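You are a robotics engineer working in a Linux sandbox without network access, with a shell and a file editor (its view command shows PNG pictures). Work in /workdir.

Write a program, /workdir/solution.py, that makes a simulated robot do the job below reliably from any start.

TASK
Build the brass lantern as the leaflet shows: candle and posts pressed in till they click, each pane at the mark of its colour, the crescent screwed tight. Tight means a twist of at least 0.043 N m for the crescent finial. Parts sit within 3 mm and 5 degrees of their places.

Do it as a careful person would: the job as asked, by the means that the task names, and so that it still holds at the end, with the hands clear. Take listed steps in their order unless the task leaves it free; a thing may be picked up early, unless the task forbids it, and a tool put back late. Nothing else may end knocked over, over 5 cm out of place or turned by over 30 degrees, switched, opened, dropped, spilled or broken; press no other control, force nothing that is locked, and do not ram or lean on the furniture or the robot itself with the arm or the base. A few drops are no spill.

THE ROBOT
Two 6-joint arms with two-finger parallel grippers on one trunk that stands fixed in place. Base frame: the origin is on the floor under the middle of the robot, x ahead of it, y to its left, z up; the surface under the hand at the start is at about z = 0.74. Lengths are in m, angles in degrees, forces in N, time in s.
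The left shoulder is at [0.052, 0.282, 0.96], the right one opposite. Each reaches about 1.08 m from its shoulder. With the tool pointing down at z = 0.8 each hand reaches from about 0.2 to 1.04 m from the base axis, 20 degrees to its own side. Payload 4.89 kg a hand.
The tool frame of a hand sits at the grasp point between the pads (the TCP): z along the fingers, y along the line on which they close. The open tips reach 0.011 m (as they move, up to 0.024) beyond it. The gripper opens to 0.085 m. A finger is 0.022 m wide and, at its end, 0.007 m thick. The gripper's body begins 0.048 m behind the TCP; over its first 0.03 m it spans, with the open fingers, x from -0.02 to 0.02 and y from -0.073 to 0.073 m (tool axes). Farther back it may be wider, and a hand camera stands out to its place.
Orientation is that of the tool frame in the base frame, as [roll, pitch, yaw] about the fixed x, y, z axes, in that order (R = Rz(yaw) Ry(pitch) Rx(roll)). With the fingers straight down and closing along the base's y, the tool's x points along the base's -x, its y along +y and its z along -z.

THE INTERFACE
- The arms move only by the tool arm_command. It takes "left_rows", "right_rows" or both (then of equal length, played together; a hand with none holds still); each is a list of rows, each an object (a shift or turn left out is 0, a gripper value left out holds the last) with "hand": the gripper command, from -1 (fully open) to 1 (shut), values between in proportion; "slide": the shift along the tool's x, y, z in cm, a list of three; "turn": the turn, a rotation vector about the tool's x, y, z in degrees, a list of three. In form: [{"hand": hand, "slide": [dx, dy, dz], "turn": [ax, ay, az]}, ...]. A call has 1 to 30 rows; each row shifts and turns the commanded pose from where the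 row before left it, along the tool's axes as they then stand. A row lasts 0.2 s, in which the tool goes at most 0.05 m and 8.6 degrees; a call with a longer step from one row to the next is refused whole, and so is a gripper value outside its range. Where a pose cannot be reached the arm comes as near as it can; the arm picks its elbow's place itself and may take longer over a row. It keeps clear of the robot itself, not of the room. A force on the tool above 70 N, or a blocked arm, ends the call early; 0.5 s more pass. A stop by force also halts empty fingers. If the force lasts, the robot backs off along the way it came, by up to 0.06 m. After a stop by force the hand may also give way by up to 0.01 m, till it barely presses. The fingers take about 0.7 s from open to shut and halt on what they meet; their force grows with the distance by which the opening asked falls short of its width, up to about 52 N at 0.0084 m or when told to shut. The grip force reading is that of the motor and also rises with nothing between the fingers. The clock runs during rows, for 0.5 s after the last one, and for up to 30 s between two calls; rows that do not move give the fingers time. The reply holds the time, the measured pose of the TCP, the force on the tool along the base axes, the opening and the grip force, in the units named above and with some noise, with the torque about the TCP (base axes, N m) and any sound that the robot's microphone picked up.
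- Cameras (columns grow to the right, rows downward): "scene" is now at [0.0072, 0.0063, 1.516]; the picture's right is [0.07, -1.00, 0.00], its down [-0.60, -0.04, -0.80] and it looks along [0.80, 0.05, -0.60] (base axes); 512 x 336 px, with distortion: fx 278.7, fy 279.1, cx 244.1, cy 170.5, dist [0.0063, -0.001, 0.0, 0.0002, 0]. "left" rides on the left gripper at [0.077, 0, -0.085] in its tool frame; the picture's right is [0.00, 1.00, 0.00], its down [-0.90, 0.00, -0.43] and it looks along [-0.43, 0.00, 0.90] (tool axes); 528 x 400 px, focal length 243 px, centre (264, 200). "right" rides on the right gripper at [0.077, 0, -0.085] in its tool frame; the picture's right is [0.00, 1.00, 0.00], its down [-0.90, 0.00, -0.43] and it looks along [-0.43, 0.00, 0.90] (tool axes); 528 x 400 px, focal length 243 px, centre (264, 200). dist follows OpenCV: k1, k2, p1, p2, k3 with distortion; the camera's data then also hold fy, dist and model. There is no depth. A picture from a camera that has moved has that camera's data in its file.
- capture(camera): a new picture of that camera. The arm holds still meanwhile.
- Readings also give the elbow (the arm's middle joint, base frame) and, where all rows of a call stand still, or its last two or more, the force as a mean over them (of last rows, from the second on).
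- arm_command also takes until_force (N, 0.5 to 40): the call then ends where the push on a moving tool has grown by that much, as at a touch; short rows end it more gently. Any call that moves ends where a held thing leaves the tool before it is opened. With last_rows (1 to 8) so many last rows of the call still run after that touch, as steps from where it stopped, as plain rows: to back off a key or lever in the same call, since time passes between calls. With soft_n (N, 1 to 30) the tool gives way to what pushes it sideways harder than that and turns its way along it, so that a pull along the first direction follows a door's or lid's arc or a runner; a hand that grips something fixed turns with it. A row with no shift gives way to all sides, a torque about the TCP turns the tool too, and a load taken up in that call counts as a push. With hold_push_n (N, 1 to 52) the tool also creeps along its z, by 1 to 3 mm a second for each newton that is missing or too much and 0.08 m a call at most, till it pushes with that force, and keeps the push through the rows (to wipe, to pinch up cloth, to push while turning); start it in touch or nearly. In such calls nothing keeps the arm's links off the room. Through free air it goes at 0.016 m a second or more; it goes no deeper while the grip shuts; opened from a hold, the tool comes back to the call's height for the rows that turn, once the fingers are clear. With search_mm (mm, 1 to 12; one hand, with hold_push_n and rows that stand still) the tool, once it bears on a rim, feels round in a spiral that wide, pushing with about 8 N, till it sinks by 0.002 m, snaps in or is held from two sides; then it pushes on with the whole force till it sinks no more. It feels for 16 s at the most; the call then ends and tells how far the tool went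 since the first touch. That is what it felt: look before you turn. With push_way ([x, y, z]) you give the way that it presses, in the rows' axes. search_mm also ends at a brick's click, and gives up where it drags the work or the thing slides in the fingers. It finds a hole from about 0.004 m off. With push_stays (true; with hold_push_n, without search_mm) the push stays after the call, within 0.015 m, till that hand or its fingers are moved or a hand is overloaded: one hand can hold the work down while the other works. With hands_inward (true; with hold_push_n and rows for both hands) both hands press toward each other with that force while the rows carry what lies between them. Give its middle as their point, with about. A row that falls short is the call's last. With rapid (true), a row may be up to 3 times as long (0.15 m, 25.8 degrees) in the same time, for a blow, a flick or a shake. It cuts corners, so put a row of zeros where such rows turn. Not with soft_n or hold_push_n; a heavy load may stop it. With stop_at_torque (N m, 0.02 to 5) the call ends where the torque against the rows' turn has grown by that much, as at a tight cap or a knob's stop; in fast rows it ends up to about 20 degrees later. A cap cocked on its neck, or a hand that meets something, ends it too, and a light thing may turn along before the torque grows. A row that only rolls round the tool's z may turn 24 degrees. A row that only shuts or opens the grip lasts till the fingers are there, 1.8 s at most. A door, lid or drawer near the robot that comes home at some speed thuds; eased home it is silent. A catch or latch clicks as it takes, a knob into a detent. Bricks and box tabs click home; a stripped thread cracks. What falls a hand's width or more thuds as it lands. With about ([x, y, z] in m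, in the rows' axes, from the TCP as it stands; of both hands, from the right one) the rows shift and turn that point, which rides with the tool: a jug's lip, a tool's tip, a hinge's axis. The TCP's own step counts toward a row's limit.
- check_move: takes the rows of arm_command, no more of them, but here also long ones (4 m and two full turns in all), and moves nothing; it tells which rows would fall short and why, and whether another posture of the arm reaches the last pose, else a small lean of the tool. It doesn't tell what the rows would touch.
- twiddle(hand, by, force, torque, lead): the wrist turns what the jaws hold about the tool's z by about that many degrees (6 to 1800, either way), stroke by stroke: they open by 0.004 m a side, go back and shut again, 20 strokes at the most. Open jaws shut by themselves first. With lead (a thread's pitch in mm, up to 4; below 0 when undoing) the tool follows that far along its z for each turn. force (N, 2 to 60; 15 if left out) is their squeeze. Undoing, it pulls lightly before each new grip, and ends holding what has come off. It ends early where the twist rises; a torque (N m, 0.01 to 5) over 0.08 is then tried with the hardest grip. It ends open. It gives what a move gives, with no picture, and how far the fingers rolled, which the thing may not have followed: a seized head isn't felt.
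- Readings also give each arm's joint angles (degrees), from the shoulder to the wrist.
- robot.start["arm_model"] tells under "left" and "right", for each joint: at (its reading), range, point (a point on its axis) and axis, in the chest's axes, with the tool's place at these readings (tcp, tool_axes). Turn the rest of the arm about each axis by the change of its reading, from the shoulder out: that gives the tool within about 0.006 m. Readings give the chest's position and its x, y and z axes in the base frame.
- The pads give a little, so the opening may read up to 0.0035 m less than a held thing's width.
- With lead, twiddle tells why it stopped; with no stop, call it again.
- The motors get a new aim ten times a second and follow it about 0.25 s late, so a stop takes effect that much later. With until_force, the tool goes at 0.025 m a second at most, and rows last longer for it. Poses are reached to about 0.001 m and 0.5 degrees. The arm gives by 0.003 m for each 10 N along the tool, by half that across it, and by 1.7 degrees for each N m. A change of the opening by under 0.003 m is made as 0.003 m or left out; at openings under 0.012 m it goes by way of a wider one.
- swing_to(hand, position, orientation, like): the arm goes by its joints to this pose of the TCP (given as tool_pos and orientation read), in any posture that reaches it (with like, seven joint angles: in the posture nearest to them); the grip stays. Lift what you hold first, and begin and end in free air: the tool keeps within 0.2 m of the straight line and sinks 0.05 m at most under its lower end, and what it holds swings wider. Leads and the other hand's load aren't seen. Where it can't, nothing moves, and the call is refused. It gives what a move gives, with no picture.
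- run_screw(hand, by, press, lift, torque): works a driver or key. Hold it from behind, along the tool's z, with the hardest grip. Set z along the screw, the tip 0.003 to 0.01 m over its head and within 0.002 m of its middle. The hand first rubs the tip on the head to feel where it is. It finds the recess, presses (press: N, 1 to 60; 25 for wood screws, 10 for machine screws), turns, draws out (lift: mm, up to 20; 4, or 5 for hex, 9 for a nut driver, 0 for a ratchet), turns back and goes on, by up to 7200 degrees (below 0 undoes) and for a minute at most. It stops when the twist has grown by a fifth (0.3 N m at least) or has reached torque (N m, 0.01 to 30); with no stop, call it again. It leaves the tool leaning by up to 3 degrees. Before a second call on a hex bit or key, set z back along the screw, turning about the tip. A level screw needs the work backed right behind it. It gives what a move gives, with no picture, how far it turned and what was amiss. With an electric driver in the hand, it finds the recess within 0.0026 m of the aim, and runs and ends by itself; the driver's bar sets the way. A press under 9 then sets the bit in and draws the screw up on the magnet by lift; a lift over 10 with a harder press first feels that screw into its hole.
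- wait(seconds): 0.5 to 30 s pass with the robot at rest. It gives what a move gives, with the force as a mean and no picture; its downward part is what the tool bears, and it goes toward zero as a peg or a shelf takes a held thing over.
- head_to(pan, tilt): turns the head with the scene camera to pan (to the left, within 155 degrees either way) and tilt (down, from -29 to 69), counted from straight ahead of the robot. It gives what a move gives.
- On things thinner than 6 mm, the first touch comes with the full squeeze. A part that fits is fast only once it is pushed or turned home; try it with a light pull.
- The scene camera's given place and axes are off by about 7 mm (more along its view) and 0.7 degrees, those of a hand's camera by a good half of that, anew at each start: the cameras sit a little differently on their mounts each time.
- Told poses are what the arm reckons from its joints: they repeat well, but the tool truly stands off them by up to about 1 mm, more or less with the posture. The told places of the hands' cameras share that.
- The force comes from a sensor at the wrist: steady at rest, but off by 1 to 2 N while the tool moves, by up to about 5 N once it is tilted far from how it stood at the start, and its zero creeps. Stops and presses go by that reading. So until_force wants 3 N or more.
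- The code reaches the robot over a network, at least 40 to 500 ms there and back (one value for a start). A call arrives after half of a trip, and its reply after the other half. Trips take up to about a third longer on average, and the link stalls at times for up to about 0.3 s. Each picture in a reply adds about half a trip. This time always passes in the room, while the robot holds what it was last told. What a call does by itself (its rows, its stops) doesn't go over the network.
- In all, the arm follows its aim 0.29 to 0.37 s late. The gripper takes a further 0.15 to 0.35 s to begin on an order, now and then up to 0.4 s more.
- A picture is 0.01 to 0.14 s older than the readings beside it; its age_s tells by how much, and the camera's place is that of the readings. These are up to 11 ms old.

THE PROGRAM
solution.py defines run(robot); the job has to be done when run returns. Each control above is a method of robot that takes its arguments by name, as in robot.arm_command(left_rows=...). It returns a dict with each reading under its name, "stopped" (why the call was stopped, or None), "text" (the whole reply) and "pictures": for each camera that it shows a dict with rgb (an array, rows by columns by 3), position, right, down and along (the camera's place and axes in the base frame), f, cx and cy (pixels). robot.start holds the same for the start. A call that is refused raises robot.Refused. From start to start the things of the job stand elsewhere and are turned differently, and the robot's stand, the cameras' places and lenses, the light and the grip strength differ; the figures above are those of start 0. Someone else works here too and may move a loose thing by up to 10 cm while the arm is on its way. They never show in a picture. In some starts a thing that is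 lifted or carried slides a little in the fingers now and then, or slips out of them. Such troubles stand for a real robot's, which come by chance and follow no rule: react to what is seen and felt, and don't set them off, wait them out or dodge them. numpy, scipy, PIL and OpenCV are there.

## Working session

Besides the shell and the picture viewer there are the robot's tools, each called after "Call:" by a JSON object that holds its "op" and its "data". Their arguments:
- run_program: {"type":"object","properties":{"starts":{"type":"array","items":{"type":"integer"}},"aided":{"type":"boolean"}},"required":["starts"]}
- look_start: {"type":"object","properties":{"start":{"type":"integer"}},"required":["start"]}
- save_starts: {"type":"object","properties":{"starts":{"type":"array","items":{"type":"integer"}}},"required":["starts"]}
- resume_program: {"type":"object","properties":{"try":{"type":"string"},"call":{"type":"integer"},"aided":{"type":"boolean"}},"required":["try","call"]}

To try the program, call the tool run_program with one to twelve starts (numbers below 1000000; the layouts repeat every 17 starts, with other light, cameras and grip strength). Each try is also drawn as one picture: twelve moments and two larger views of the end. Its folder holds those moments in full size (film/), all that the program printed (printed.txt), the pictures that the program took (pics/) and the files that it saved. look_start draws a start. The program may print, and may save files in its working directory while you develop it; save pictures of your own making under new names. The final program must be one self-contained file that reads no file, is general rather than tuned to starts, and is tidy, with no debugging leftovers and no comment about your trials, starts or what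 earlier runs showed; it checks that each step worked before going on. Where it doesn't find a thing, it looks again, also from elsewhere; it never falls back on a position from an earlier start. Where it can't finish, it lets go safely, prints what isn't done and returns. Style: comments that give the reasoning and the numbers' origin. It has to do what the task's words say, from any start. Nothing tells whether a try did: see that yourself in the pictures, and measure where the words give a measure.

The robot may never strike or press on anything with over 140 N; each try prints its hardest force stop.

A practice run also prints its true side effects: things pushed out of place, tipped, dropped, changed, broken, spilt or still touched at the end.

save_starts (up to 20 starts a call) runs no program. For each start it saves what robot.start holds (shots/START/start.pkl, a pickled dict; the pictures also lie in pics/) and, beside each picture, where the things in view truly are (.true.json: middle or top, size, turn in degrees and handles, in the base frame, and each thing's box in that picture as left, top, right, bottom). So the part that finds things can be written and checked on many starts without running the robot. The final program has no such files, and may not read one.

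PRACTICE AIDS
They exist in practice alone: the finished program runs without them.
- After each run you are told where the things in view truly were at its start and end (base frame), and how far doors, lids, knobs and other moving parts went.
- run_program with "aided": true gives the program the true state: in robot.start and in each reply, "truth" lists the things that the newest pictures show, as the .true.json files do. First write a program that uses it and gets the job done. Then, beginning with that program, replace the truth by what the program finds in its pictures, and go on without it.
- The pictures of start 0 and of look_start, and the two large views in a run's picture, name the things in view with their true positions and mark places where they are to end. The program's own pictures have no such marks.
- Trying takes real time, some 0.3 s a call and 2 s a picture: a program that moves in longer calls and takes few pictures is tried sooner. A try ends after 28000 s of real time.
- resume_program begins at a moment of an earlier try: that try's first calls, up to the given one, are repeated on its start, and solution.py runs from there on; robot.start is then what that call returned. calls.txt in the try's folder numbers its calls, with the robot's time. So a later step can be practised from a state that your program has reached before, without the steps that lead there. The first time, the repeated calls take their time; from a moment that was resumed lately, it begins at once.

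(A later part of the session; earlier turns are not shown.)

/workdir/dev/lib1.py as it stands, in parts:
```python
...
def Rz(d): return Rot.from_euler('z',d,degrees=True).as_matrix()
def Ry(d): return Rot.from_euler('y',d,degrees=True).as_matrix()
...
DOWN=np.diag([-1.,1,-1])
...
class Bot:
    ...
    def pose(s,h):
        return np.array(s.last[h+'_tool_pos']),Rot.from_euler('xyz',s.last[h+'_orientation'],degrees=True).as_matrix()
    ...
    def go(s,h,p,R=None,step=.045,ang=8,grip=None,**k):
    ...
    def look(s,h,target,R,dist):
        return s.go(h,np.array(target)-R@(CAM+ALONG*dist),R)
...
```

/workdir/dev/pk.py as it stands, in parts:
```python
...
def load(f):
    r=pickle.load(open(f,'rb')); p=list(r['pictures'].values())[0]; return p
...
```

Call:
{"op": "resume_program", "data": {"try": "014_start15", "call": 355, "aided": true}}

```text
start 15: the program ran to its end; ended at 737 s after 45 calls; force stops 0; side effects: none; picture: runs/015_start15/film.png
truly, at the start (base frame, m): lantern base middle [0.752, -0.037, 0.754], turned 85.0 degrees; red pane middle [0.706, -0.225, 0.798], turned -58.0 degrees; green pane middle [0.828, -0.302, 0.798], turned -58.0 degrees; blue pane middle [0.74, -0.281, 0.798], turned -58.0 degrees; red pane middle [0.794, -0.247, 0.798], turned -58.0 degrees; green pane middle [0.774, -0.336, 0.798], turned -58.0 degrees; blue pane middle [0.76, -0.192, 0.798], turned -58.0 degrees; lantern crown middle [0.956, 0.071, 0.747], turned 174.0 degrees; lantern dome middle [0.938, -0.264, 0.781], turned -99.0 degrees; battery candle middle [0.716, 0.123, 0.758], turned 101.0 degrees; lantern post middle [0.763, 0.35, 0.806], turned -120.0 degrees; lantern post middle [0.736, 0.302, 0.806], turned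 -120.0 degrees; lantern post middle [0.709, 0.254, 0.806], turned -120.0 degrees; lantern post middle [0.812, 0.322, 0.806], turned -120.0 degrees; lantern post middle [0.785, 0.274, 0.806], turned -120.0 degrees; lantern post middle [0.757, 0.226, 0.806], turned -120.0 degrees
truly, at the end (base frame, m): lantern base middle [0.753, -0.036, 0.754], turned 80.0 degrees; red pane middle [0.735, 0.011, 0.802], turned 20.0 degrees; green pane middle [0.704, -0.027, 0.802], turned 80.0 degrees; blue pane middle [0.719, -0.076, 0.802], turned -40.0 degrees; lantern crown middle [0.753, -0.036, 0.855], turned 79.0 degrees; lantern dome middle [0.753, -0.036, 0.896], turned -103.0 degrees; battery candle middle [0.754, -0.037, 0.784], turned -89.0 degrees; lantern post middle [0.763, 0.021, 0.811], turned -126.0 degrees; lantern post middle [0.709, 0.001, 0.811], turned -125.0 degrees; lantern post middle [0.699, -0.056, 0.811], turned -125.0 degrees; lantern post middle [0.743, -0.093, 0.811], turned -125.0 degrees; lantern post middle [0.798, -0.074, 0.811], turned -114.0 degrees; lantern post middle [0.808, -0.017, 0.811], turned -125.0 degrees; crescent finial middle [0.753, -0.036, 0.952], turned -69.0 degrees; grooved block middle [0.766, -0.264, 0.753], turned -58.0 degrees; drilled block middle [0.76, 0.288, 0.752], turned -120.0 degrees
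 0.0000 t 687.5 pos [0.7532, -0.0362, 0.9738] [180.0, 0.2, -91.8] F [1.0, -0.1, 1.5] T [0.04, 0.16, 0.0] w 0.004 34.8 stop  {}
turn t 691.8 pos [0.7532, -0.0366, 0.9733] [-179.9, 0.1, 88.0] F [0.5, -0.2, 2.4] T [-0.02, 0.08, -0.01] w 0.004 34.9 stop  {}
still t 693.8 pos [0.7532, -0.0366, 0.9734] [-179.9, 0.1, 87.9] F [0.5, -0.3, 2.6] T [0.0, 0.08, -0.01] w 0.004 34.8 stop  {}
-68.1
grip 0.0450 t 695.3 pos [0.7533, -0.0367, 0.9722] [-179.9, 0.1, 87.9] F [0.2, 0.2, 0.0] T [-0.06, 0.03, 0.01] w 0.0448 0.2 stop  {}
grip 0.0000 t 699.6 pos [0.7535, -0.0363, 0.9732] [-179.9, -0.1, -91.8] F [0.5, -0.7, 1.4] T [0.07, 0.07, -0.03] w 0.004 35.3 stop  {}
turn t 704.7 pos [0.7537, -0.0362, 0.9728] [179.9, 0.0, 87.9] F [0.5, -0.1, 2.5] T [0.01, 0.04, 0.0] w 0.004 34.5 stop  {}
still t 706.6 pos [0.7537, -0.0362, 0.9728] [179.9, 0.0, 88.0] F [0.8, -0.1, 2.5] T [0.01, 0.06, -0.03] w 0.004 35.1 stop  {}
-68.0
grip 0.0450 t 708.1 pos [0.7535, -0.0365, 0.972] [179.9, 0.0, 88.0] F [-0.2, 0.6, -0.5] T [-0.11, -0.05, 0.0] w 0.0448 0.1 stop  {}
grip 0.0000 t 712.1 pos [0.7535, -0.0364, 0.9729] [180.0, 0.1, -91.9] F [0.8, 0.4, 0.9] T [-0.07, 0.11, 0.01] w 0.004 35.0 stop  {}
turn t 716.4 pos [0.7536, -0.0364, 0.9724] [-180.0, 0.1, 87.8] F [-1.3, 0.1, 2.2] T [-0.01, 0.07, 0.02] w 0.004 35.2 stop  {}
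still t 718.3 pos [0.7537, -0.0364, 0.9724] [-180.0, 0.1, 87.8] F [-1.4, -0.2, 2.5] T [0.02, 0.1, 0.03] w 0.004 34.4 stop  {}
-68.2
grip 0.0450 t 719.9 pos [0.7536, -0.0364, 0.9718] [-180.0, 0.1, 88.3] F [0.6, 0.4, -0.1] T [-0.09, 0.07, 0.0] w 0.0448 0.0 stop  {}
grip 0.0000 t 723.9 pos [0.7533, -0.0362, 0.9723] [-180.0, 0.1, -91.9] F [-0.1, 0.3, 0.7] T [-0.04, -0.01, 0.01] w 0.004 35.3 stop  {}
turn t 727.9 pos [0.7529, -0.0363, 0.9719] [-180.0, 0.0, 114.5] F [0.5, 0.6, 0.8] T [-0.03, 0.04, -0.07] w 0.004 34.9 stop stopped in row 17 (left hand): the torqu {}
still t 729.8 pos [0.7528, -0.0364, 0.9719] [-179.9, 0.0, 114.7] F [0.4, 0.6, 0.3] T [-0.02, 0.04, -0.05] w 0.004 34.2 stop  {}
-41.2
inch t 731.6 pos [0.753, -0.0365, 0.9719] [180.0, 0.0, 112.7] F [0.8, 0.0, 0.1] T [0.0, 0.04, -0.02] w 0.004 35.5 stop  {}
inch t 733.3 pos [0.7531, -0.0363, 0.9719] [180.0, 0.0, 110.8] F [0.5, 1.2, 0.3] T [0.0, -0.01, 0.08] w 0.004 34.3 stop  {}
inch t 735.0 pos [0.7533, -0.0359, 0.972] [-180.0, 0.0, 109.5] F [1.6, 1.6, 0.1] T [0.0, 0.06, 0.45] w 0.004 34.4 stop  {}
grip 0.0450 t 736.7 pos [0.7535, -0.0371, 0.9721] [-180.0, 0.0, 109.0] F [0.6, 0.0, 0.1] T [-0.02, 0.08, 0.0] w 0.0448 0.1 stop  {}
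```

```bash
cd /workdir; grep -v '^grip' runs/015_start15/printed.txt | cut -c1-200
```

```text
turn t 644.1 pos [0.7535, -0.0362, 0.9754] [180.0, -0.1, 88.0] F [0.5, -0.4, 0.2] T [0.03, 0.0, -0.01] w 0.004 34.6 stop  {}
still t 646.0 pos [0.7535, -0.0362, 0.9754] [180.0, -0.1, 88.1] F [0.7, -0.1, 0.0] T [0.01, 0.04, -0.03] w 0.004 35.3 stop  {}
-67.9
turn t 656.1 pos [0.7534, -0.0362, 0.9747] [179.9, 0.1, 88.0] F [0.9, -0.2, 2.2] T [0.04, 0.1, 0.02] w 0.004 35.1 stop  {}
still t 658.0 pos [0.7534, -0.0362, 0.9747] [179.9, 0.1, 88.0] F [0.9, -0.1, 2.1] T [0.03, 0.08, 0.02] w 0.004 34.6 stop  {}
-68.0
turn t 668.0 pos [0.7532, -0.0365, 0.9741] [179.8, 0.2, 88.2] F [0.8, 0.2, -0.2] T [-0.05, 0.1, 0.01] w 0.004 35.1 stop  {}
still t 670.0 pos [0.7532, -0.0365, 0.9741] [179.9, 0.2, 88.2] F [0.8, 0.1, -0.5] T [-0.04, 0.07, 0.0] w 0.004 34.7 stop  {}
-67.7
turn t 680.0 pos [0.7534, -0.0365, 0.9736] [179.9, -0.1, 87.9] F [0.8, 0.3, 2.7] T [-0.06, 0.08, -0.03] w 0.004 34.6 stop  {}
still t 681.9 pos [0.7534, -0.0365, 0.9736] [179.9, -0.1, 87.9] F [0.7, 0.4, 2.7] T [-0.07, 0.05, -0.04] w 0.004 35.0 stop  {}
-68.0
turn t 691.8 pos [0.7532, -0.0366, 0.9733] [-179.9, 0.1, 88.0] F [0.5, -0.2, 2.4] T [-0.02, 0.08, -0.01] w 0.004 34.9 stop  {}
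still t 693.8 pos [0.7532, -0.0366, 0.9734] [-179.9, 0.1, 87.9] F [0.5, -0.3, 2.6] T [0.0, 0.08, -0.01] w 0.004 34.8 stop  {}
-68.1
turn t 704.7 pos [0.7537, -0.0362, 0.9728] [179.9, 0.0, 87.9] F [0.5, -0.1, 2.5] T [0.01, 0.04, 0.0] w 0.004 34.5 stop  {}
still t 706.6 pos [0.7537, -0.0362, 0.9728] [179.9, 0.0, 88.0] F [0.8, -0.1, 2.5] T [0.01, 0.06, -0.03] w 0.004 35.1 stop  {}
-68.0
turn t 716.4 pos [0.7536, -0.0364, 0.9724] [-180.0, 0.1, 87.8] F [-1.3, 0.1, 2.2] T [-0.01, 0.07, 0.02] w 0.004 35.2 stop  {}
still t 718.3 pos [0.7537, -0.0364, 0.9724] [-180.0, 0.1, 87.8] F [-1.4, -0.2, 2.5] T [0.02, 0.1, 0.03] w 0.004 34.4 stop  {}
-68.2
turn t 727.9 pos [0.7529, -0.0363, 0.9719] [-180.0, 0.0, 114.5] F [0.5, 0.6, 0.8] T [-0.03, 0.04, -0.07] w 0.004 34.9 stop stopped in row 17 (left hand): the torqu {}
still t 729.8 pos [0.7528, -0.0364, 0.9719] [-179.9, 0.0, 114.7] F [0.4, 0.6, 0.3] T [-0.02, 0.04, -0.05] w 0.004 34.2 stop  {}
-41.2
inch t 731.6 pos [0.753, -0.0365, 0.9719] [180.0, 0.0, 112.7] F [0.8, 0.0, 0.1] T [0.0, 0.04, -0.02] w 0.004 35.5 stop  {}
inch t 733.3 pos [0.7531, -0.0363, 0.9719] [180.0, 0.0, 110.8] F [0.5, 1.2, 0.3] T [0.0, -0.01, 0.08] w 0.004 34.3 stop  {}
inch t 735.0 pos [0.7533, -0.0359, 0.972] [-180.0, 0.0, 109.5] F [1.6, 1.6, 0.1] T [0.0, 0.06, 0.45] w 0.004 34.4 stop  {}
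```

```bash
cd /workdir
python - <<'EOF'
import pickle,numpy as np,json
d=pickle.load(open('shots/0/start.pkl','rb'))
for j in d['arm_model']['right']['joints'] if 'joints' in d['arm_model']['right'] else d['arm_model']['right'].items(): print(j)
for i in range(17):
    t=json.load(open(f'shots/{i}/pics/'+[f for f in __import__('os').listdir(f'shots/{i}/pics') if f.endswith('scene.true.json')][0]))['things']
    print(i,[(x['name'].split()[-1],x['centre'][:2],x['yaw']) for x in t if x['name'].split()[-1] in('base','crown','dome','candle')])
EOF
cat dev/lib1.py > solution.py; cat >> solution.py <<'EOF'
def run(robot):
    b=Bot(robot); out=[]
    def snap(h,pic):
        p,R=b.pose(h); o='left' if h=='right' else 'right'
        out.append(dict(h=h,rgb=pic['rgb'],p=p,R=R,other=b.pose(o),w=b.last[h+'_width']))
    for h in ('left','right'): snap(h,robot.start['pictures'][h])
    for h,s in (('right',1),('left',-1)):
        b.go(h,[0.55,-0.36*s,1.03],DOWN)
    for h,s in (('right',1),('left',-1)):
        for x,y,az,t,d in [(.68,-.2,20,-10,.42),(.85,-.25,-50,5,.42),(.98,-.3,0,10,.38),(.85,-.15,55,15,.40),(.82,-.1,100,0,.42),(.82,-.25,10,0,.42)]:
            b.look(h,[x,y*s,.74],Rz(az*s)@Ry(-t)@DOWN,d); r=robot.capture(camera=h); snap(h,r['pictures'][h])
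        b.go(h,[0.55,-0.36*s,1.03],DOWN)
    pickle.dump(dict(views=out,truth=robot.start.get('truth')),open('survey.pkl','wb'))
EOF
```

```text
('at', [2.71, 18.27, 0.0, 86.54, 104.83, 90.0, 2.71])
('range', [[-170.0, 170.0], [-95.0, 112.0], [0.0, 0.0], [2.0, 164.0], [-66.0, 273.0], [-170.0, 170.0], [-175.0, 175.0]])
('point', [[0.06, -0.42, 0.0], [0.0535, -0.2822, 0.0], [0.0535, -0.2822, 0.0], [0.1927, -0.4067, 0.4036], [0.5713, -0.3888, 0.3034], [0.5653, -0.2619, 0.3034], [0.6652, -0.2572, 0.2035]])
('axis', [[0.0, 0.0, 1.0], [-0.0473, 0.9989, 0.0], [0.0, 0.0, 0.0], [-0.0473, 0.9989, 0.0], [0.0473, -0.9989, 0.0], [-0.9989, -0.0473, -0.0004], [0.0004, 0.0001, -1.0]])
('slides', [False, False, False, False, False, False, False])
('tcp', [0.6653, -0.2572, 0.0614])
('tool_axes', [[-1.0, -0.0001, -0.0004], [-0.0001, 1.0, 0.0001], [0.0004, 0.0001, -1.0]])
0 [('base', [0.859, -0.035], -99.0), ('crown', [0.995, 0.154], 96.0), ('dome', [1.006, -0.22], 52.0), ('candle', [0.801, 0.097], -140.0)]
1 [('base', [0.861, 0.01], -97.0), ('crown', [0.993, 0.222], 84.0), ('dome', [1.027, -0.056], 164.0), ('candle', [0.778, 0.146], -27.0)]
2 [('base', [0.843, -0.029], -114.0), ('crown', [1.016, 0.137], -87.0), ('dome', [1.003, -0.039], -98.0), ('candle', [0.855, 0.162], -85.0)]
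3 [('base', [0.91, -0.183], 81.0), ('crown', [0.989, 0.031], -94.0), ('dome', [1.056, -0.123], 84.0), ('candle', [0.697, -0.098], -121.0)]
4 [('base', [0.761, -0.079], -72.0), ('crown', [0.952, 0.185], -101.0), ('dome', [0.98, -0.07], -46.0), ('candle', [0.789, 0.114], -165.0)]
5 [('base', [0.885, -0.07], -90.0), ('crown', [1.017, 0.232], -12.0), ('dome', [0.946, -0.403], 149.0), ('candle', [0.873, 0.065], 50.0)]
6 [('base', [0.847, -0.048], -178.0), ('crown', [0.981, 0.14], -79.0), ('dome', [0.985, -0.341], -98.0), ('candle', [0.753, 0.128], -2.0)]
7 [('base', [0.913, -0.179], -145.0), ('crown', [1.005, 0.018], -90.0), ('dome', [0.734, -0.165], -165.0), ('candle', [0.897, 0.077], -75.0)]
8 [('base', [0.882, -0.037], 102.0), ('crown', [1.019, 0.245], -62.0), ('dome', [0.983, -0.313], 118.0), ('candle', [0.77, 0.147], -74.0)]
9 [('base', [0.855, -0.048], -83.0), ('crown', [1.026, 0.109], -93.0), ('dome', [1.019, -0.072], -23.0), ('candle', [0.754, 0.094], 50.0)]
10 [('base', [0.844, -0.032], 177.0), ('crown', [1.009, 0.162], -78.0), ('dome', [1.027, -0.048], -63.0), ('candle', [0.873, 0.121], 109.0)]
11 [('base', [0.769, 0.04], -56.0), ('crown', [0.997, 0.251], -89.0), ('dome', [1.012, -0.125], 151.0), ('candle', [0.865, 0.242], 94.0)]
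12 [('base', [0.885, -0.02], -90.0), ('crown', [1.013, 0.113], -93.0), ('dome', [1.027, -0.194], 3.0), ('candle', [0.756, 0.118], -16.0)]
13 [('base', [0.857, 0.011], -86.0), ('crown', [0.989, 0.194], -81.0), ('dome', [0.994, -0.138], 94.0), ('candle', [0.692, 0.068], 28.0)]
14 [('base', [0.863, -0.06], -94.0), ('crown', [0.998, 0.132], -98.0), ('dome', [1.01, -0.309], 148.0), ('candle', [0.736, 0.021], -174.0)]
15 [('base', [0.752, -0.037], 85.0), ('crown', [0.956, 0.071], 174.0), ('dome', [0.938, -0.264], -99.0), ('candle', [0.716, 0.123], 101.0)]
16 [('base', [0.767, 0.018], 7.0), ('crown', [1.007, 0.234], -89.0), ('dome', [0.973, -0.01], 157.0), ('candle', [0.846, 0.148], 111.0)]
```

Call:
{"op": "run_program", "data": {"starts": [17,18,19,20,21,22], "aided": true}}

```text
start 17: the program ran to its end; ended at 37 s after 28 calls; force stops 0; side effects: none; picture: runs/016_start17/film.png
truly, at the start (base frame, m): lantern base middle [0.859, -0.035, 0.754], turned -99.0 degrees; red pane middle [0.835, -0.198, 0.798], turned -95.0 degrees; green pane middle [0.888, -0.333, 0.798], turned -95.0 degrees; blue pane middle [0.83, -0.263, 0.798], turned -95.0 degrees; red pane middle [0.893, -0.268, 0.798], turned -95.0 degrees; green pane middle [0.824, -0.328, 0.798], turned -95.0 degrees; blue pane middle [0.899, -0.204, 0.798], turned -95.0 degrees; lantern crown middle [0.995, 0.154, 0.747], turned 96.0 degrees; lantern dome middle [1.006, -0.22, 0.781], turned 52.0 degrees; battery candle middle [0.801, 0.097, 0.758], turned -140.0 degrees; lantern post middle [0.798, 0.333, 0.806], turned -93.0 degrees; lantern post middle [0.795, 0.278, 0.806], turned -93.0 degrees; lantern post middle [0.793, 0.223, 0.806], turned -93.0 degrees;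 lantern post middle [0.854, 0.331, 0.806], turned -93.0 degrees; lantern post middle [0.851, 0.276, 0.806], turned -93.0 degrees; lantern post middle [0.849, 0.221, 0.806], turned -93.0 degrees
truly, at the end (base frame, m): lantern base middle [0.859, -0.035, 0.754], turned -99.0 degrees; red pane middle [0.835, -0.198, 0.798], turned -95.0 degrees; green pane middle [0.888, -0.333, 0.798], turned -95.0 degrees; blue pane middle [0.83, -0.263, 0.798], turned -95.0 degrees; red pane middle [0.893, -0.268, 0.798], turned -95.0 degrees; green pane middle [0.824, -0.328, 0.798], turned -95.0 degrees; blue pane middle [0.899, -0.204, 0.798], turned -95.0 degrees; lantern crown middle [0.995, 0.154, 0.747], turned 96.0 degrees; lantern dome middle [1.006, -0.22, 0.781], turned 52.0 degrees; battery candle middle [0.801, 0.097, 0.758], turned -140.0 degrees; lantern post middle [0.798, 0.333, 0.806], turned -93.0 degrees; lantern post middle [0.795, 0.278, 0.806], turned -93.0 degrees; lantern post middle [0.793, 0.223, 0.806], turned -93.0 degrees; lantern post middle [0.854, 0.331, 0.806], turned -93.0 degrees; lantern post middle [0.851, 0.276, 0.806], turned -93.0 degrees; lantern post middle [0.849, 0.221, 0.806], turned -93.0 degrees

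start 18: the program ran to its end; ended at 43 s after 28 calls; force stops 0; side effects: none; picture: runs/016_start18/film.png
truly, at the start (base frame, m): lantern base middle [0.861, 0.01, 0.754], turned -97.0 degrees; red pane middle [0.763, -0.146, 0.798], turned -90.0 degrees; green pane middle [0.827, -0.276, 0.798], turned -90.0 degrees; blue pane middle [0.763, -0.211, 0.798], turned -90.0 degrees; red pane middle [0.827, -0.211, 0.798], turned -90.0 degrees; green pane middle [0.763, -0.276, 0.798], turned -90.0 degrees; blue pane middle [0.827, -0.146, 0.798], turned -90.0 degrees; lantern crown middle [0.993, 0.222, 0.747], turned 84.0 degrees; lantern dome middle [1.027, -0.056, 0.781], turned 164.0 degrees; battery candle middle [0.778, 0.146, 0.758], turned -27.0 degrees; lantern post middle [0.816, 0.349, 0.806], turned -97.0 degrees; lantern post middle [0.809, 0.294, 0.806], turned -97.0 degrees; lantern post middle [0.802, 0.24, 0.806], turned -97.0 degrees; lantern post middle [0.871, 0.342, 0.806], turned -97.0 degrees; lantern post middle [0.865, 0.287, 0.806], turned -97.0 degrees; lantern post middle [0.858, 0.233, 0.806], turned -97.0 degrees
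truly, at the end (base frame, m): lantern base middle [0.861, 0.01, 0.754], turned -97.0 degrees; red pane middle [0.763, -0.146, 0.798], turned -90.0 degrees; green pane middle [0.827, -0.276, 0.798], turned -90.0 degrees; blue pane middle [0.763, -0.211, 0.798], turned -90.0 degrees; red pane middle [0.827, -0.211, 0.798], turned -90.0 degrees; green pane middle [0.763, -0.276, 0.798], turned -90.0 degrees; blue pane middle [0.827, -0.146, 0.798], turned -90.0 degrees; lantern crown middle [0.993, 0.222, 0.747], turned 84.0 degrees; lantern dome middle [1.027, -0.056, 0.781], turned 164.0 degrees; battery candle middle [0.778, 0.146, 0.758], turned -27.0 degrees; lantern post middle [0.816, 0.349, 0.806], turned -97.0 degrees; lantern post middle [0.809, 0.294, 0.806], turned -97.0 degrees; lantern post middle [0.802, 0.24, 0.806], turned -97.0 degrees; lantern post middle [0.871, 0.342, 0.806], turned -97.0 degrees; lantern post middle [0.865, 0.287, 0.806], turned -97.0 degrees; lantern post middle [0.858, 0.233, 0.806], turned -97.0 degrees

start 19: the program ran to its end; ended at 37 s after 28 calls; force stops 0; side effects: none; picture: runs/016_start19/film.png
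truly, at the start (base frame, m): lantern base middle [0.843, -0.029, 0.754], turned -114.0 degrees; red pane middle [0.888, -0.204, 0.798], turned -82.0 degrees; green pane middle [0.969, -0.324, 0.798], turned -82.0 degrees; blue pane middle [0.897, -0.269, 0.798], turned -82.0 degrees; red pane middle [0.96, -0.26, 0.798], turned -82.0 degrees; green pane middle [0.906, -0.333, 0.798], turned -82.0 degrees; blue pane middle [0.952, -0.196, 0.798], turned -82.0 degrees; lantern crown middle [1.016, 0.137, 0.747], turned -87.0 degrees; lantern dome middle [1.003, -0.039, 0.781], turned -98.0 degrees; battery candle middle [0.855, 0.162, 0.758], turned -85.0 degrees; lantern post middle [0.845, 0.368, 0.806], turned -80.0 degrees; lantern post middle [0.854, 0.314, 0.806], turned -80.0 degrees; lantern post middle [0.864, 0.259, 0.806], turned -80.0 degrees; lantern post middle [0.9, 0.378, 0.806], turned -80.0 degrees; lantern post middle [0.91, 0.324, 0.806], turned -80.0 degrees; lantern post middle [0.919, 0.269, 0.806], turned -80.0 degrees
truly, at the end (base frame, m): lantern base middle [0.843, -0.029, 0.754], turned -114.0 degrees; red pane middle [0.888, -0.204, 0.798], turned -82.0 degrees; green pane middle [0.969, -0.324, 0.798], turned -82.0 degrees; blue pane middle [0.897, -0.269, 0.798], turned -82.0 degrees; red pane middle [0.96, -0.26, 0.798], turned -82.0 degrees; green pane middle [0.906, -0.333, 0.798], turned -82.0 degrees; blue pane middle [0.952, -0.196, 0.798], turned -82.0 degrees; lantern crown middle [1.016, 0.137, 0.747], turned -87.0 degrees; lantern dome middle [1.003, -0.039, 0.781], turned -98.0 degrees; battery candle middle [0.855, 0.162, 0.758], turned -85.0 degrees; lantern post middle [0.845, 0.368, 0.806], turned -80.0 degrees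; lantern post middle [0.854, 0.314, 0.806], turned -80.0 degrees; lantern post middle [0.864, 0.259, 0.806], turned -80.0 degrees; lantern post middle [0.9, 0.378, 0.806], turned -80.0 degrees; lantern post middle [0.91, 0.324, 0.806], turned -80.0 degrees; lantern post middle [0.919, 0.269, 0.806], turned -80.0 degrees

start 20: the program ran to its end; ended at 38 s after 28 calls; force stops 0; side effects: none; picture: runs/016_start20/film.png
truly, at the start (base frame, m): lantern base middle [0.91, -0.183, 0.754], turned 81.0 degrees; red pane middle [0.89, -0.376, 0.798], turned -111.0 degrees; green pane middle [0.904, -0.52, 0.798], turned -111.0 degrees; blue pane middle [0.867, -0.437, 0.798], turned -111.0 degrees; red pane middle [0.927, -0.459, 0.798], turned -111.0 degrees; green pane middle [0.844, -0.497, 0.798], turned -111.0 degrees; blue pane middle [0.95, -0.398, 0.798], turned -111.0 degrees; lantern crown middle [0.989, 0.031, 0.747], turned -94.0 degrees; lantern dome middle [1.056, -0.123, 0.781], turned 84.0 degrees; battery candle middle [0.697, -0.098, 0.758], turned -121.0 degrees; lantern post middle [0.786, 0.188, 0.806], turned -93.0 degrees; lantern post middle [0.783, 0.133, 0.806], turned -93.0 degrees; lantern post middle [0.78, 0.078, 0.806], turned -93.0 degrees; lantern post middle [0.841, 0.185, 0.806], turned -93.0 degrees; lantern post middle [0.839, 0.13, 0.806], turned -93.0 degrees; lantern post middle [0.836, 0.076, 0.806], turned -93.0 degrees
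truly, at the end (base frame, m): lantern base middle [0.91, -0.183, 0.754], turned 81.0 degrees; red pane middle [0.89, -0.376, 0.798], turned -111.0 degrees; green pane middle [0.904, -0.52, 0.798], turned -111.0 degrees; blue pane middle [0.867, -0.437, 0.798], turned -111.0 degrees; red pane middle [0.927, -0.459, 0.798], turned -111.0 degrees; green pane middle [0.844, -0.497, 0.798], turned -111.0 degrees; blue pane middle [0.95, -0.398, 0.798], turned -111.0 degrees; lantern crown middle [0.989, 0.031, 0.747], turned -94.0 degrees; lantern dome middle [1.056, -0.123, 0.781], turned 84.0 degrees; battery candle middle [0.697, -0.098, 0.758], turned -121.0 degrees; lantern post middle [0.786, 0.188, 0.806], turned -93.0 degrees; lantern post middle [0.783, 0.133, 0.806], turned -93.0 degrees; lantern post middle [0.78, 0.078, 0.806], turned -93.0 degrees; lantern post middle [0.841, 0.185, 0.806], turned -93.0 degrees; lantern post middle [0.839, 0.13, 0.806], turned -93.0 degrees; lantern post middle [0.836, 0.076, 0.806], turned -93.0 degrees

start 21: the program ran to its end; ended at 45 s after 28 calls; force stops 0; side effects: none; picture: runs/016_start21/film.png
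truly, at the start (base frame, m): lantern base middle [0.761, -0.079, 0.754], turned -72.0 degrees; red pane middle [0.769, -0.248, 0.798], turned -79.0 degrees; green pane middle [0.857, -0.362, 0.798], turned -79.0 degrees; blue pane middle [0.782, -0.311, 0.798], turned -79.0 degrees; red pane middle [0.845, -0.299, 0.798], turned -79.0 degrees; green pane middle [0.795, -0.375, 0.798], turned -79.0 degrees; blue pane middle [0.832, -0.235, 0.798], turned -79.0 degrees; lantern crown middle [0.952, 0.185, 0.747], turned -101.0 degrees; lantern dome middle [0.98, -0.07, 0.781], turned -46.0 degrees; battery candle middle [0.789, 0.114, 0.758], turned -165.0 degrees; lantern post middle [0.73, 0.296, 0.806], turned -67.0 degrees; lantern post middle [0.751, 0.245, 0.806], turned -67.0 degrees; lantern post middle [0.772, 0.194, 0.806], turned -67.0 degrees; lantern post middle [0.782, 0.317, 0.806], turned -67.0 degrees; lantern post middle [0.803, 0.267, 0.806], turned -67.0 degrees; lantern post middle [0.824, 0.216, 0.806], turned -67.0 degrees
truly, at the end (base frame, m): lantern base middle [0.761, -0.079, 0.754], turned -72.0 degrees; red pane middle [0.769, -0.248, 0.798], turned -79.0 degrees; green pane middle [0.857, -0.362, 0.798], turned -79.0 degrees; blue pane middle [0.782, -0.311, 0.798], turned -79.0 degrees; red pane middle [0.845, -0.299, 0.798], turned -79.0 degrees; green pane middle [0.795, -0.375, 0.798], turned -79.0 degrees; blue pane middle [0.832, -0.235, 0.798], turned -79.0 degrees; lantern crown middle [0.952, 0.185, 0.747], turned -101.0 degrees; lantern dome middle [0.98, -0.07, 0.781], turned -46.0 degrees; battery candle middle [0.789, 0.114, 0.758], turned -165.0 degrees; lantern post middle [0.73, 0.296, 0.806], turned -67.0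 degrees; lantern post middle [0.751, 0.245, 0.806], turned -67.0 degrees; lantern post middle [0.772, 0.194, 0.806], turned -67.0 degrees; lantern post middle [0.782, 0.317, 0.806], turned -67.0 degrees; lantern post middle [0.803, 0.267, 0.806], turned -67.0 degrees; lantern post middle [0.824, 0.216, 0.806], turned -67.0 degrees

start 22: the program ran to its end; ended at 38 s after 28 calls; force stops 0; side effects: none; picture: runs/016_start22/film.png
truly, at the start (base frame, m): lantern base middle [0.885, -0.07, 0.754], turned -90.0 degrees; red pane middle [0.777, -0.312, 0.798], turned -93.0 degrees; green pane middle [0.834, -0.445, 0.798], turned -93.0 degrees; blue pane middle [0.774, -0.376, 0.798], turned -93.0 degrees; red pane middle [0.838, -0.38, 0.798], turned -93.0 degrees; green pane middle [0.771, -0.441, 0.798], turned -93.0 degrees; blue pane middle [0.841, -0.315, 0.798], turned -93.0 degrees; lantern crown middle [1.017, 0.232, 0.747], turned -12.0 degrees; lantern dome middle [0.946, -0.403, 0.781], turned 149.0 degrees; battery candle middle [0.873, 0.065, 0.758], turned 50.0 degrees; lantern post middle [0.82, 0.323, 0.806], turned -107.0 degrees; lantern post middle [0.804, 0.27, 0.806], turned -107.0 degrees; lantern post middle [0.788, 0.217, 0.806], turned -107.0 degrees; lantern post middle [0.874, 0.306, 0.806], turned -107.0 degrees; lantern post middle [0.858, 0.253, 0.806], turned -107.0 degrees; lantern post middle [0.841, 0.201, 0.806], turned -107.0 degrees
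truly, at the end (base frame, m): lantern base middle [0.885, -0.07, 0.754], turned -90.0 degrees; red pane middle [0.777, -0.312, 0.798], turned -93.0 degrees; green pane middle [0.834, -0.445, 0.798], turned -93.0 degrees; blue pane middle [0.774, -0.376, 0.798], turned -93.0 degrees; red pane middle [0.838, -0.38, 0.798], turned -93.0 degrees; green pane middle [0.771, -0.441, 0.798], turned -93.0 degrees; blue pane middle [0.841, -0.315, 0.798], turned -93.0 degrees; lantern crown middle [1.017, 0.232, 0.747], turned -12.0 degrees; lantern dome middle [0.946, -0.403, 0.781], turned 149.0 degrees; battery candle middle [0.873, 0.065, 0.758], turned 50.0 degrees; lantern post middle [0.82, 0.323, 0.806], turned -107.0 degrees; lantern post middle [0.804, 0.27, 0.806], turned -107.0 degrees; lantern post middle [0.788, 0.217, 0.806], turned -107.0 degrees; lantern post middle [0.874, 0.306, 0.806], turned -107.0 degrees; lantern post middle [0.858, 0.253, 0.806], turned -107.0 degrees; lantern post middle [0.841, 0.201, 0.806], turned -107.0 degrees
```

```bash
ls /workdir/runs
```

```text
002_start1
003_start0
004_start0
004_start15
004_start7
005_start15
006_start15
007_start15
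008_start15
009_start15
010_start15
011_start15
012_start15
013_start15
014_start15
015_start15
016_start17
016_start18
016_start19
016_start20
016_start21
016_start22
```

```bash
cd /workdir; ls -la --time-style=full-iso runs/016_start*/survey.pkl | cut -c30-; cat > dev/sv.py <<'EOF'
import pickle,sys,cv2,numpy as np
def mont(ims,out,cols=4,scale=.75):
    ims=[cv2.resize(np.ascontiguousarray(i),None,fx=scale,fy=scale,interpolation=cv2.INTER_AREA if scale<1 else cv2.INTER_CUBIC) for i in ims]
    H=max(i.shape[0] for i in ims); W=max(i.shape[1] for i in ims)
    ims=[np.pad(i,((0,H-i.shape[0]),(0,W-i.shape[1]),(0,0))) for i in ims]
    while len(ims)%cols: ims.append(np.zeros_like(ims[0]))
    cv2.imwrite(out,np.vstack([np.hstack(ims[i:i+cols]) for i in range(0,len(ims),cols)])[:,:,::-1])
if __name__=='__main__':
    d=pickle.load(open(sys.argv[1],'rb')); mont([v['rgb'][::-1,::-1] for v in d['views']],'view/a.png')
EOF
python dev/sv.py runs/016_start20/survey.pkl
```

```text
421 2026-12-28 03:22:25.902135892 +0000 runs/016_start17/survey.pkl
421 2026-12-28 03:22:28.386135996 +0000 runs/016_start18/survey.pkl
421 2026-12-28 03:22:42.482136591 +0000 runs/016_start19/survey.pkl
421 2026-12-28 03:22:41.770136561 +0000 runs/016_start20/survey.pkl
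421 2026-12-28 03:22:33.914136230 +0000 runs/016_start21/survey.pkl
421 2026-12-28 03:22:26.094135900 +0000 runs/016_start22/survey.pkl
```

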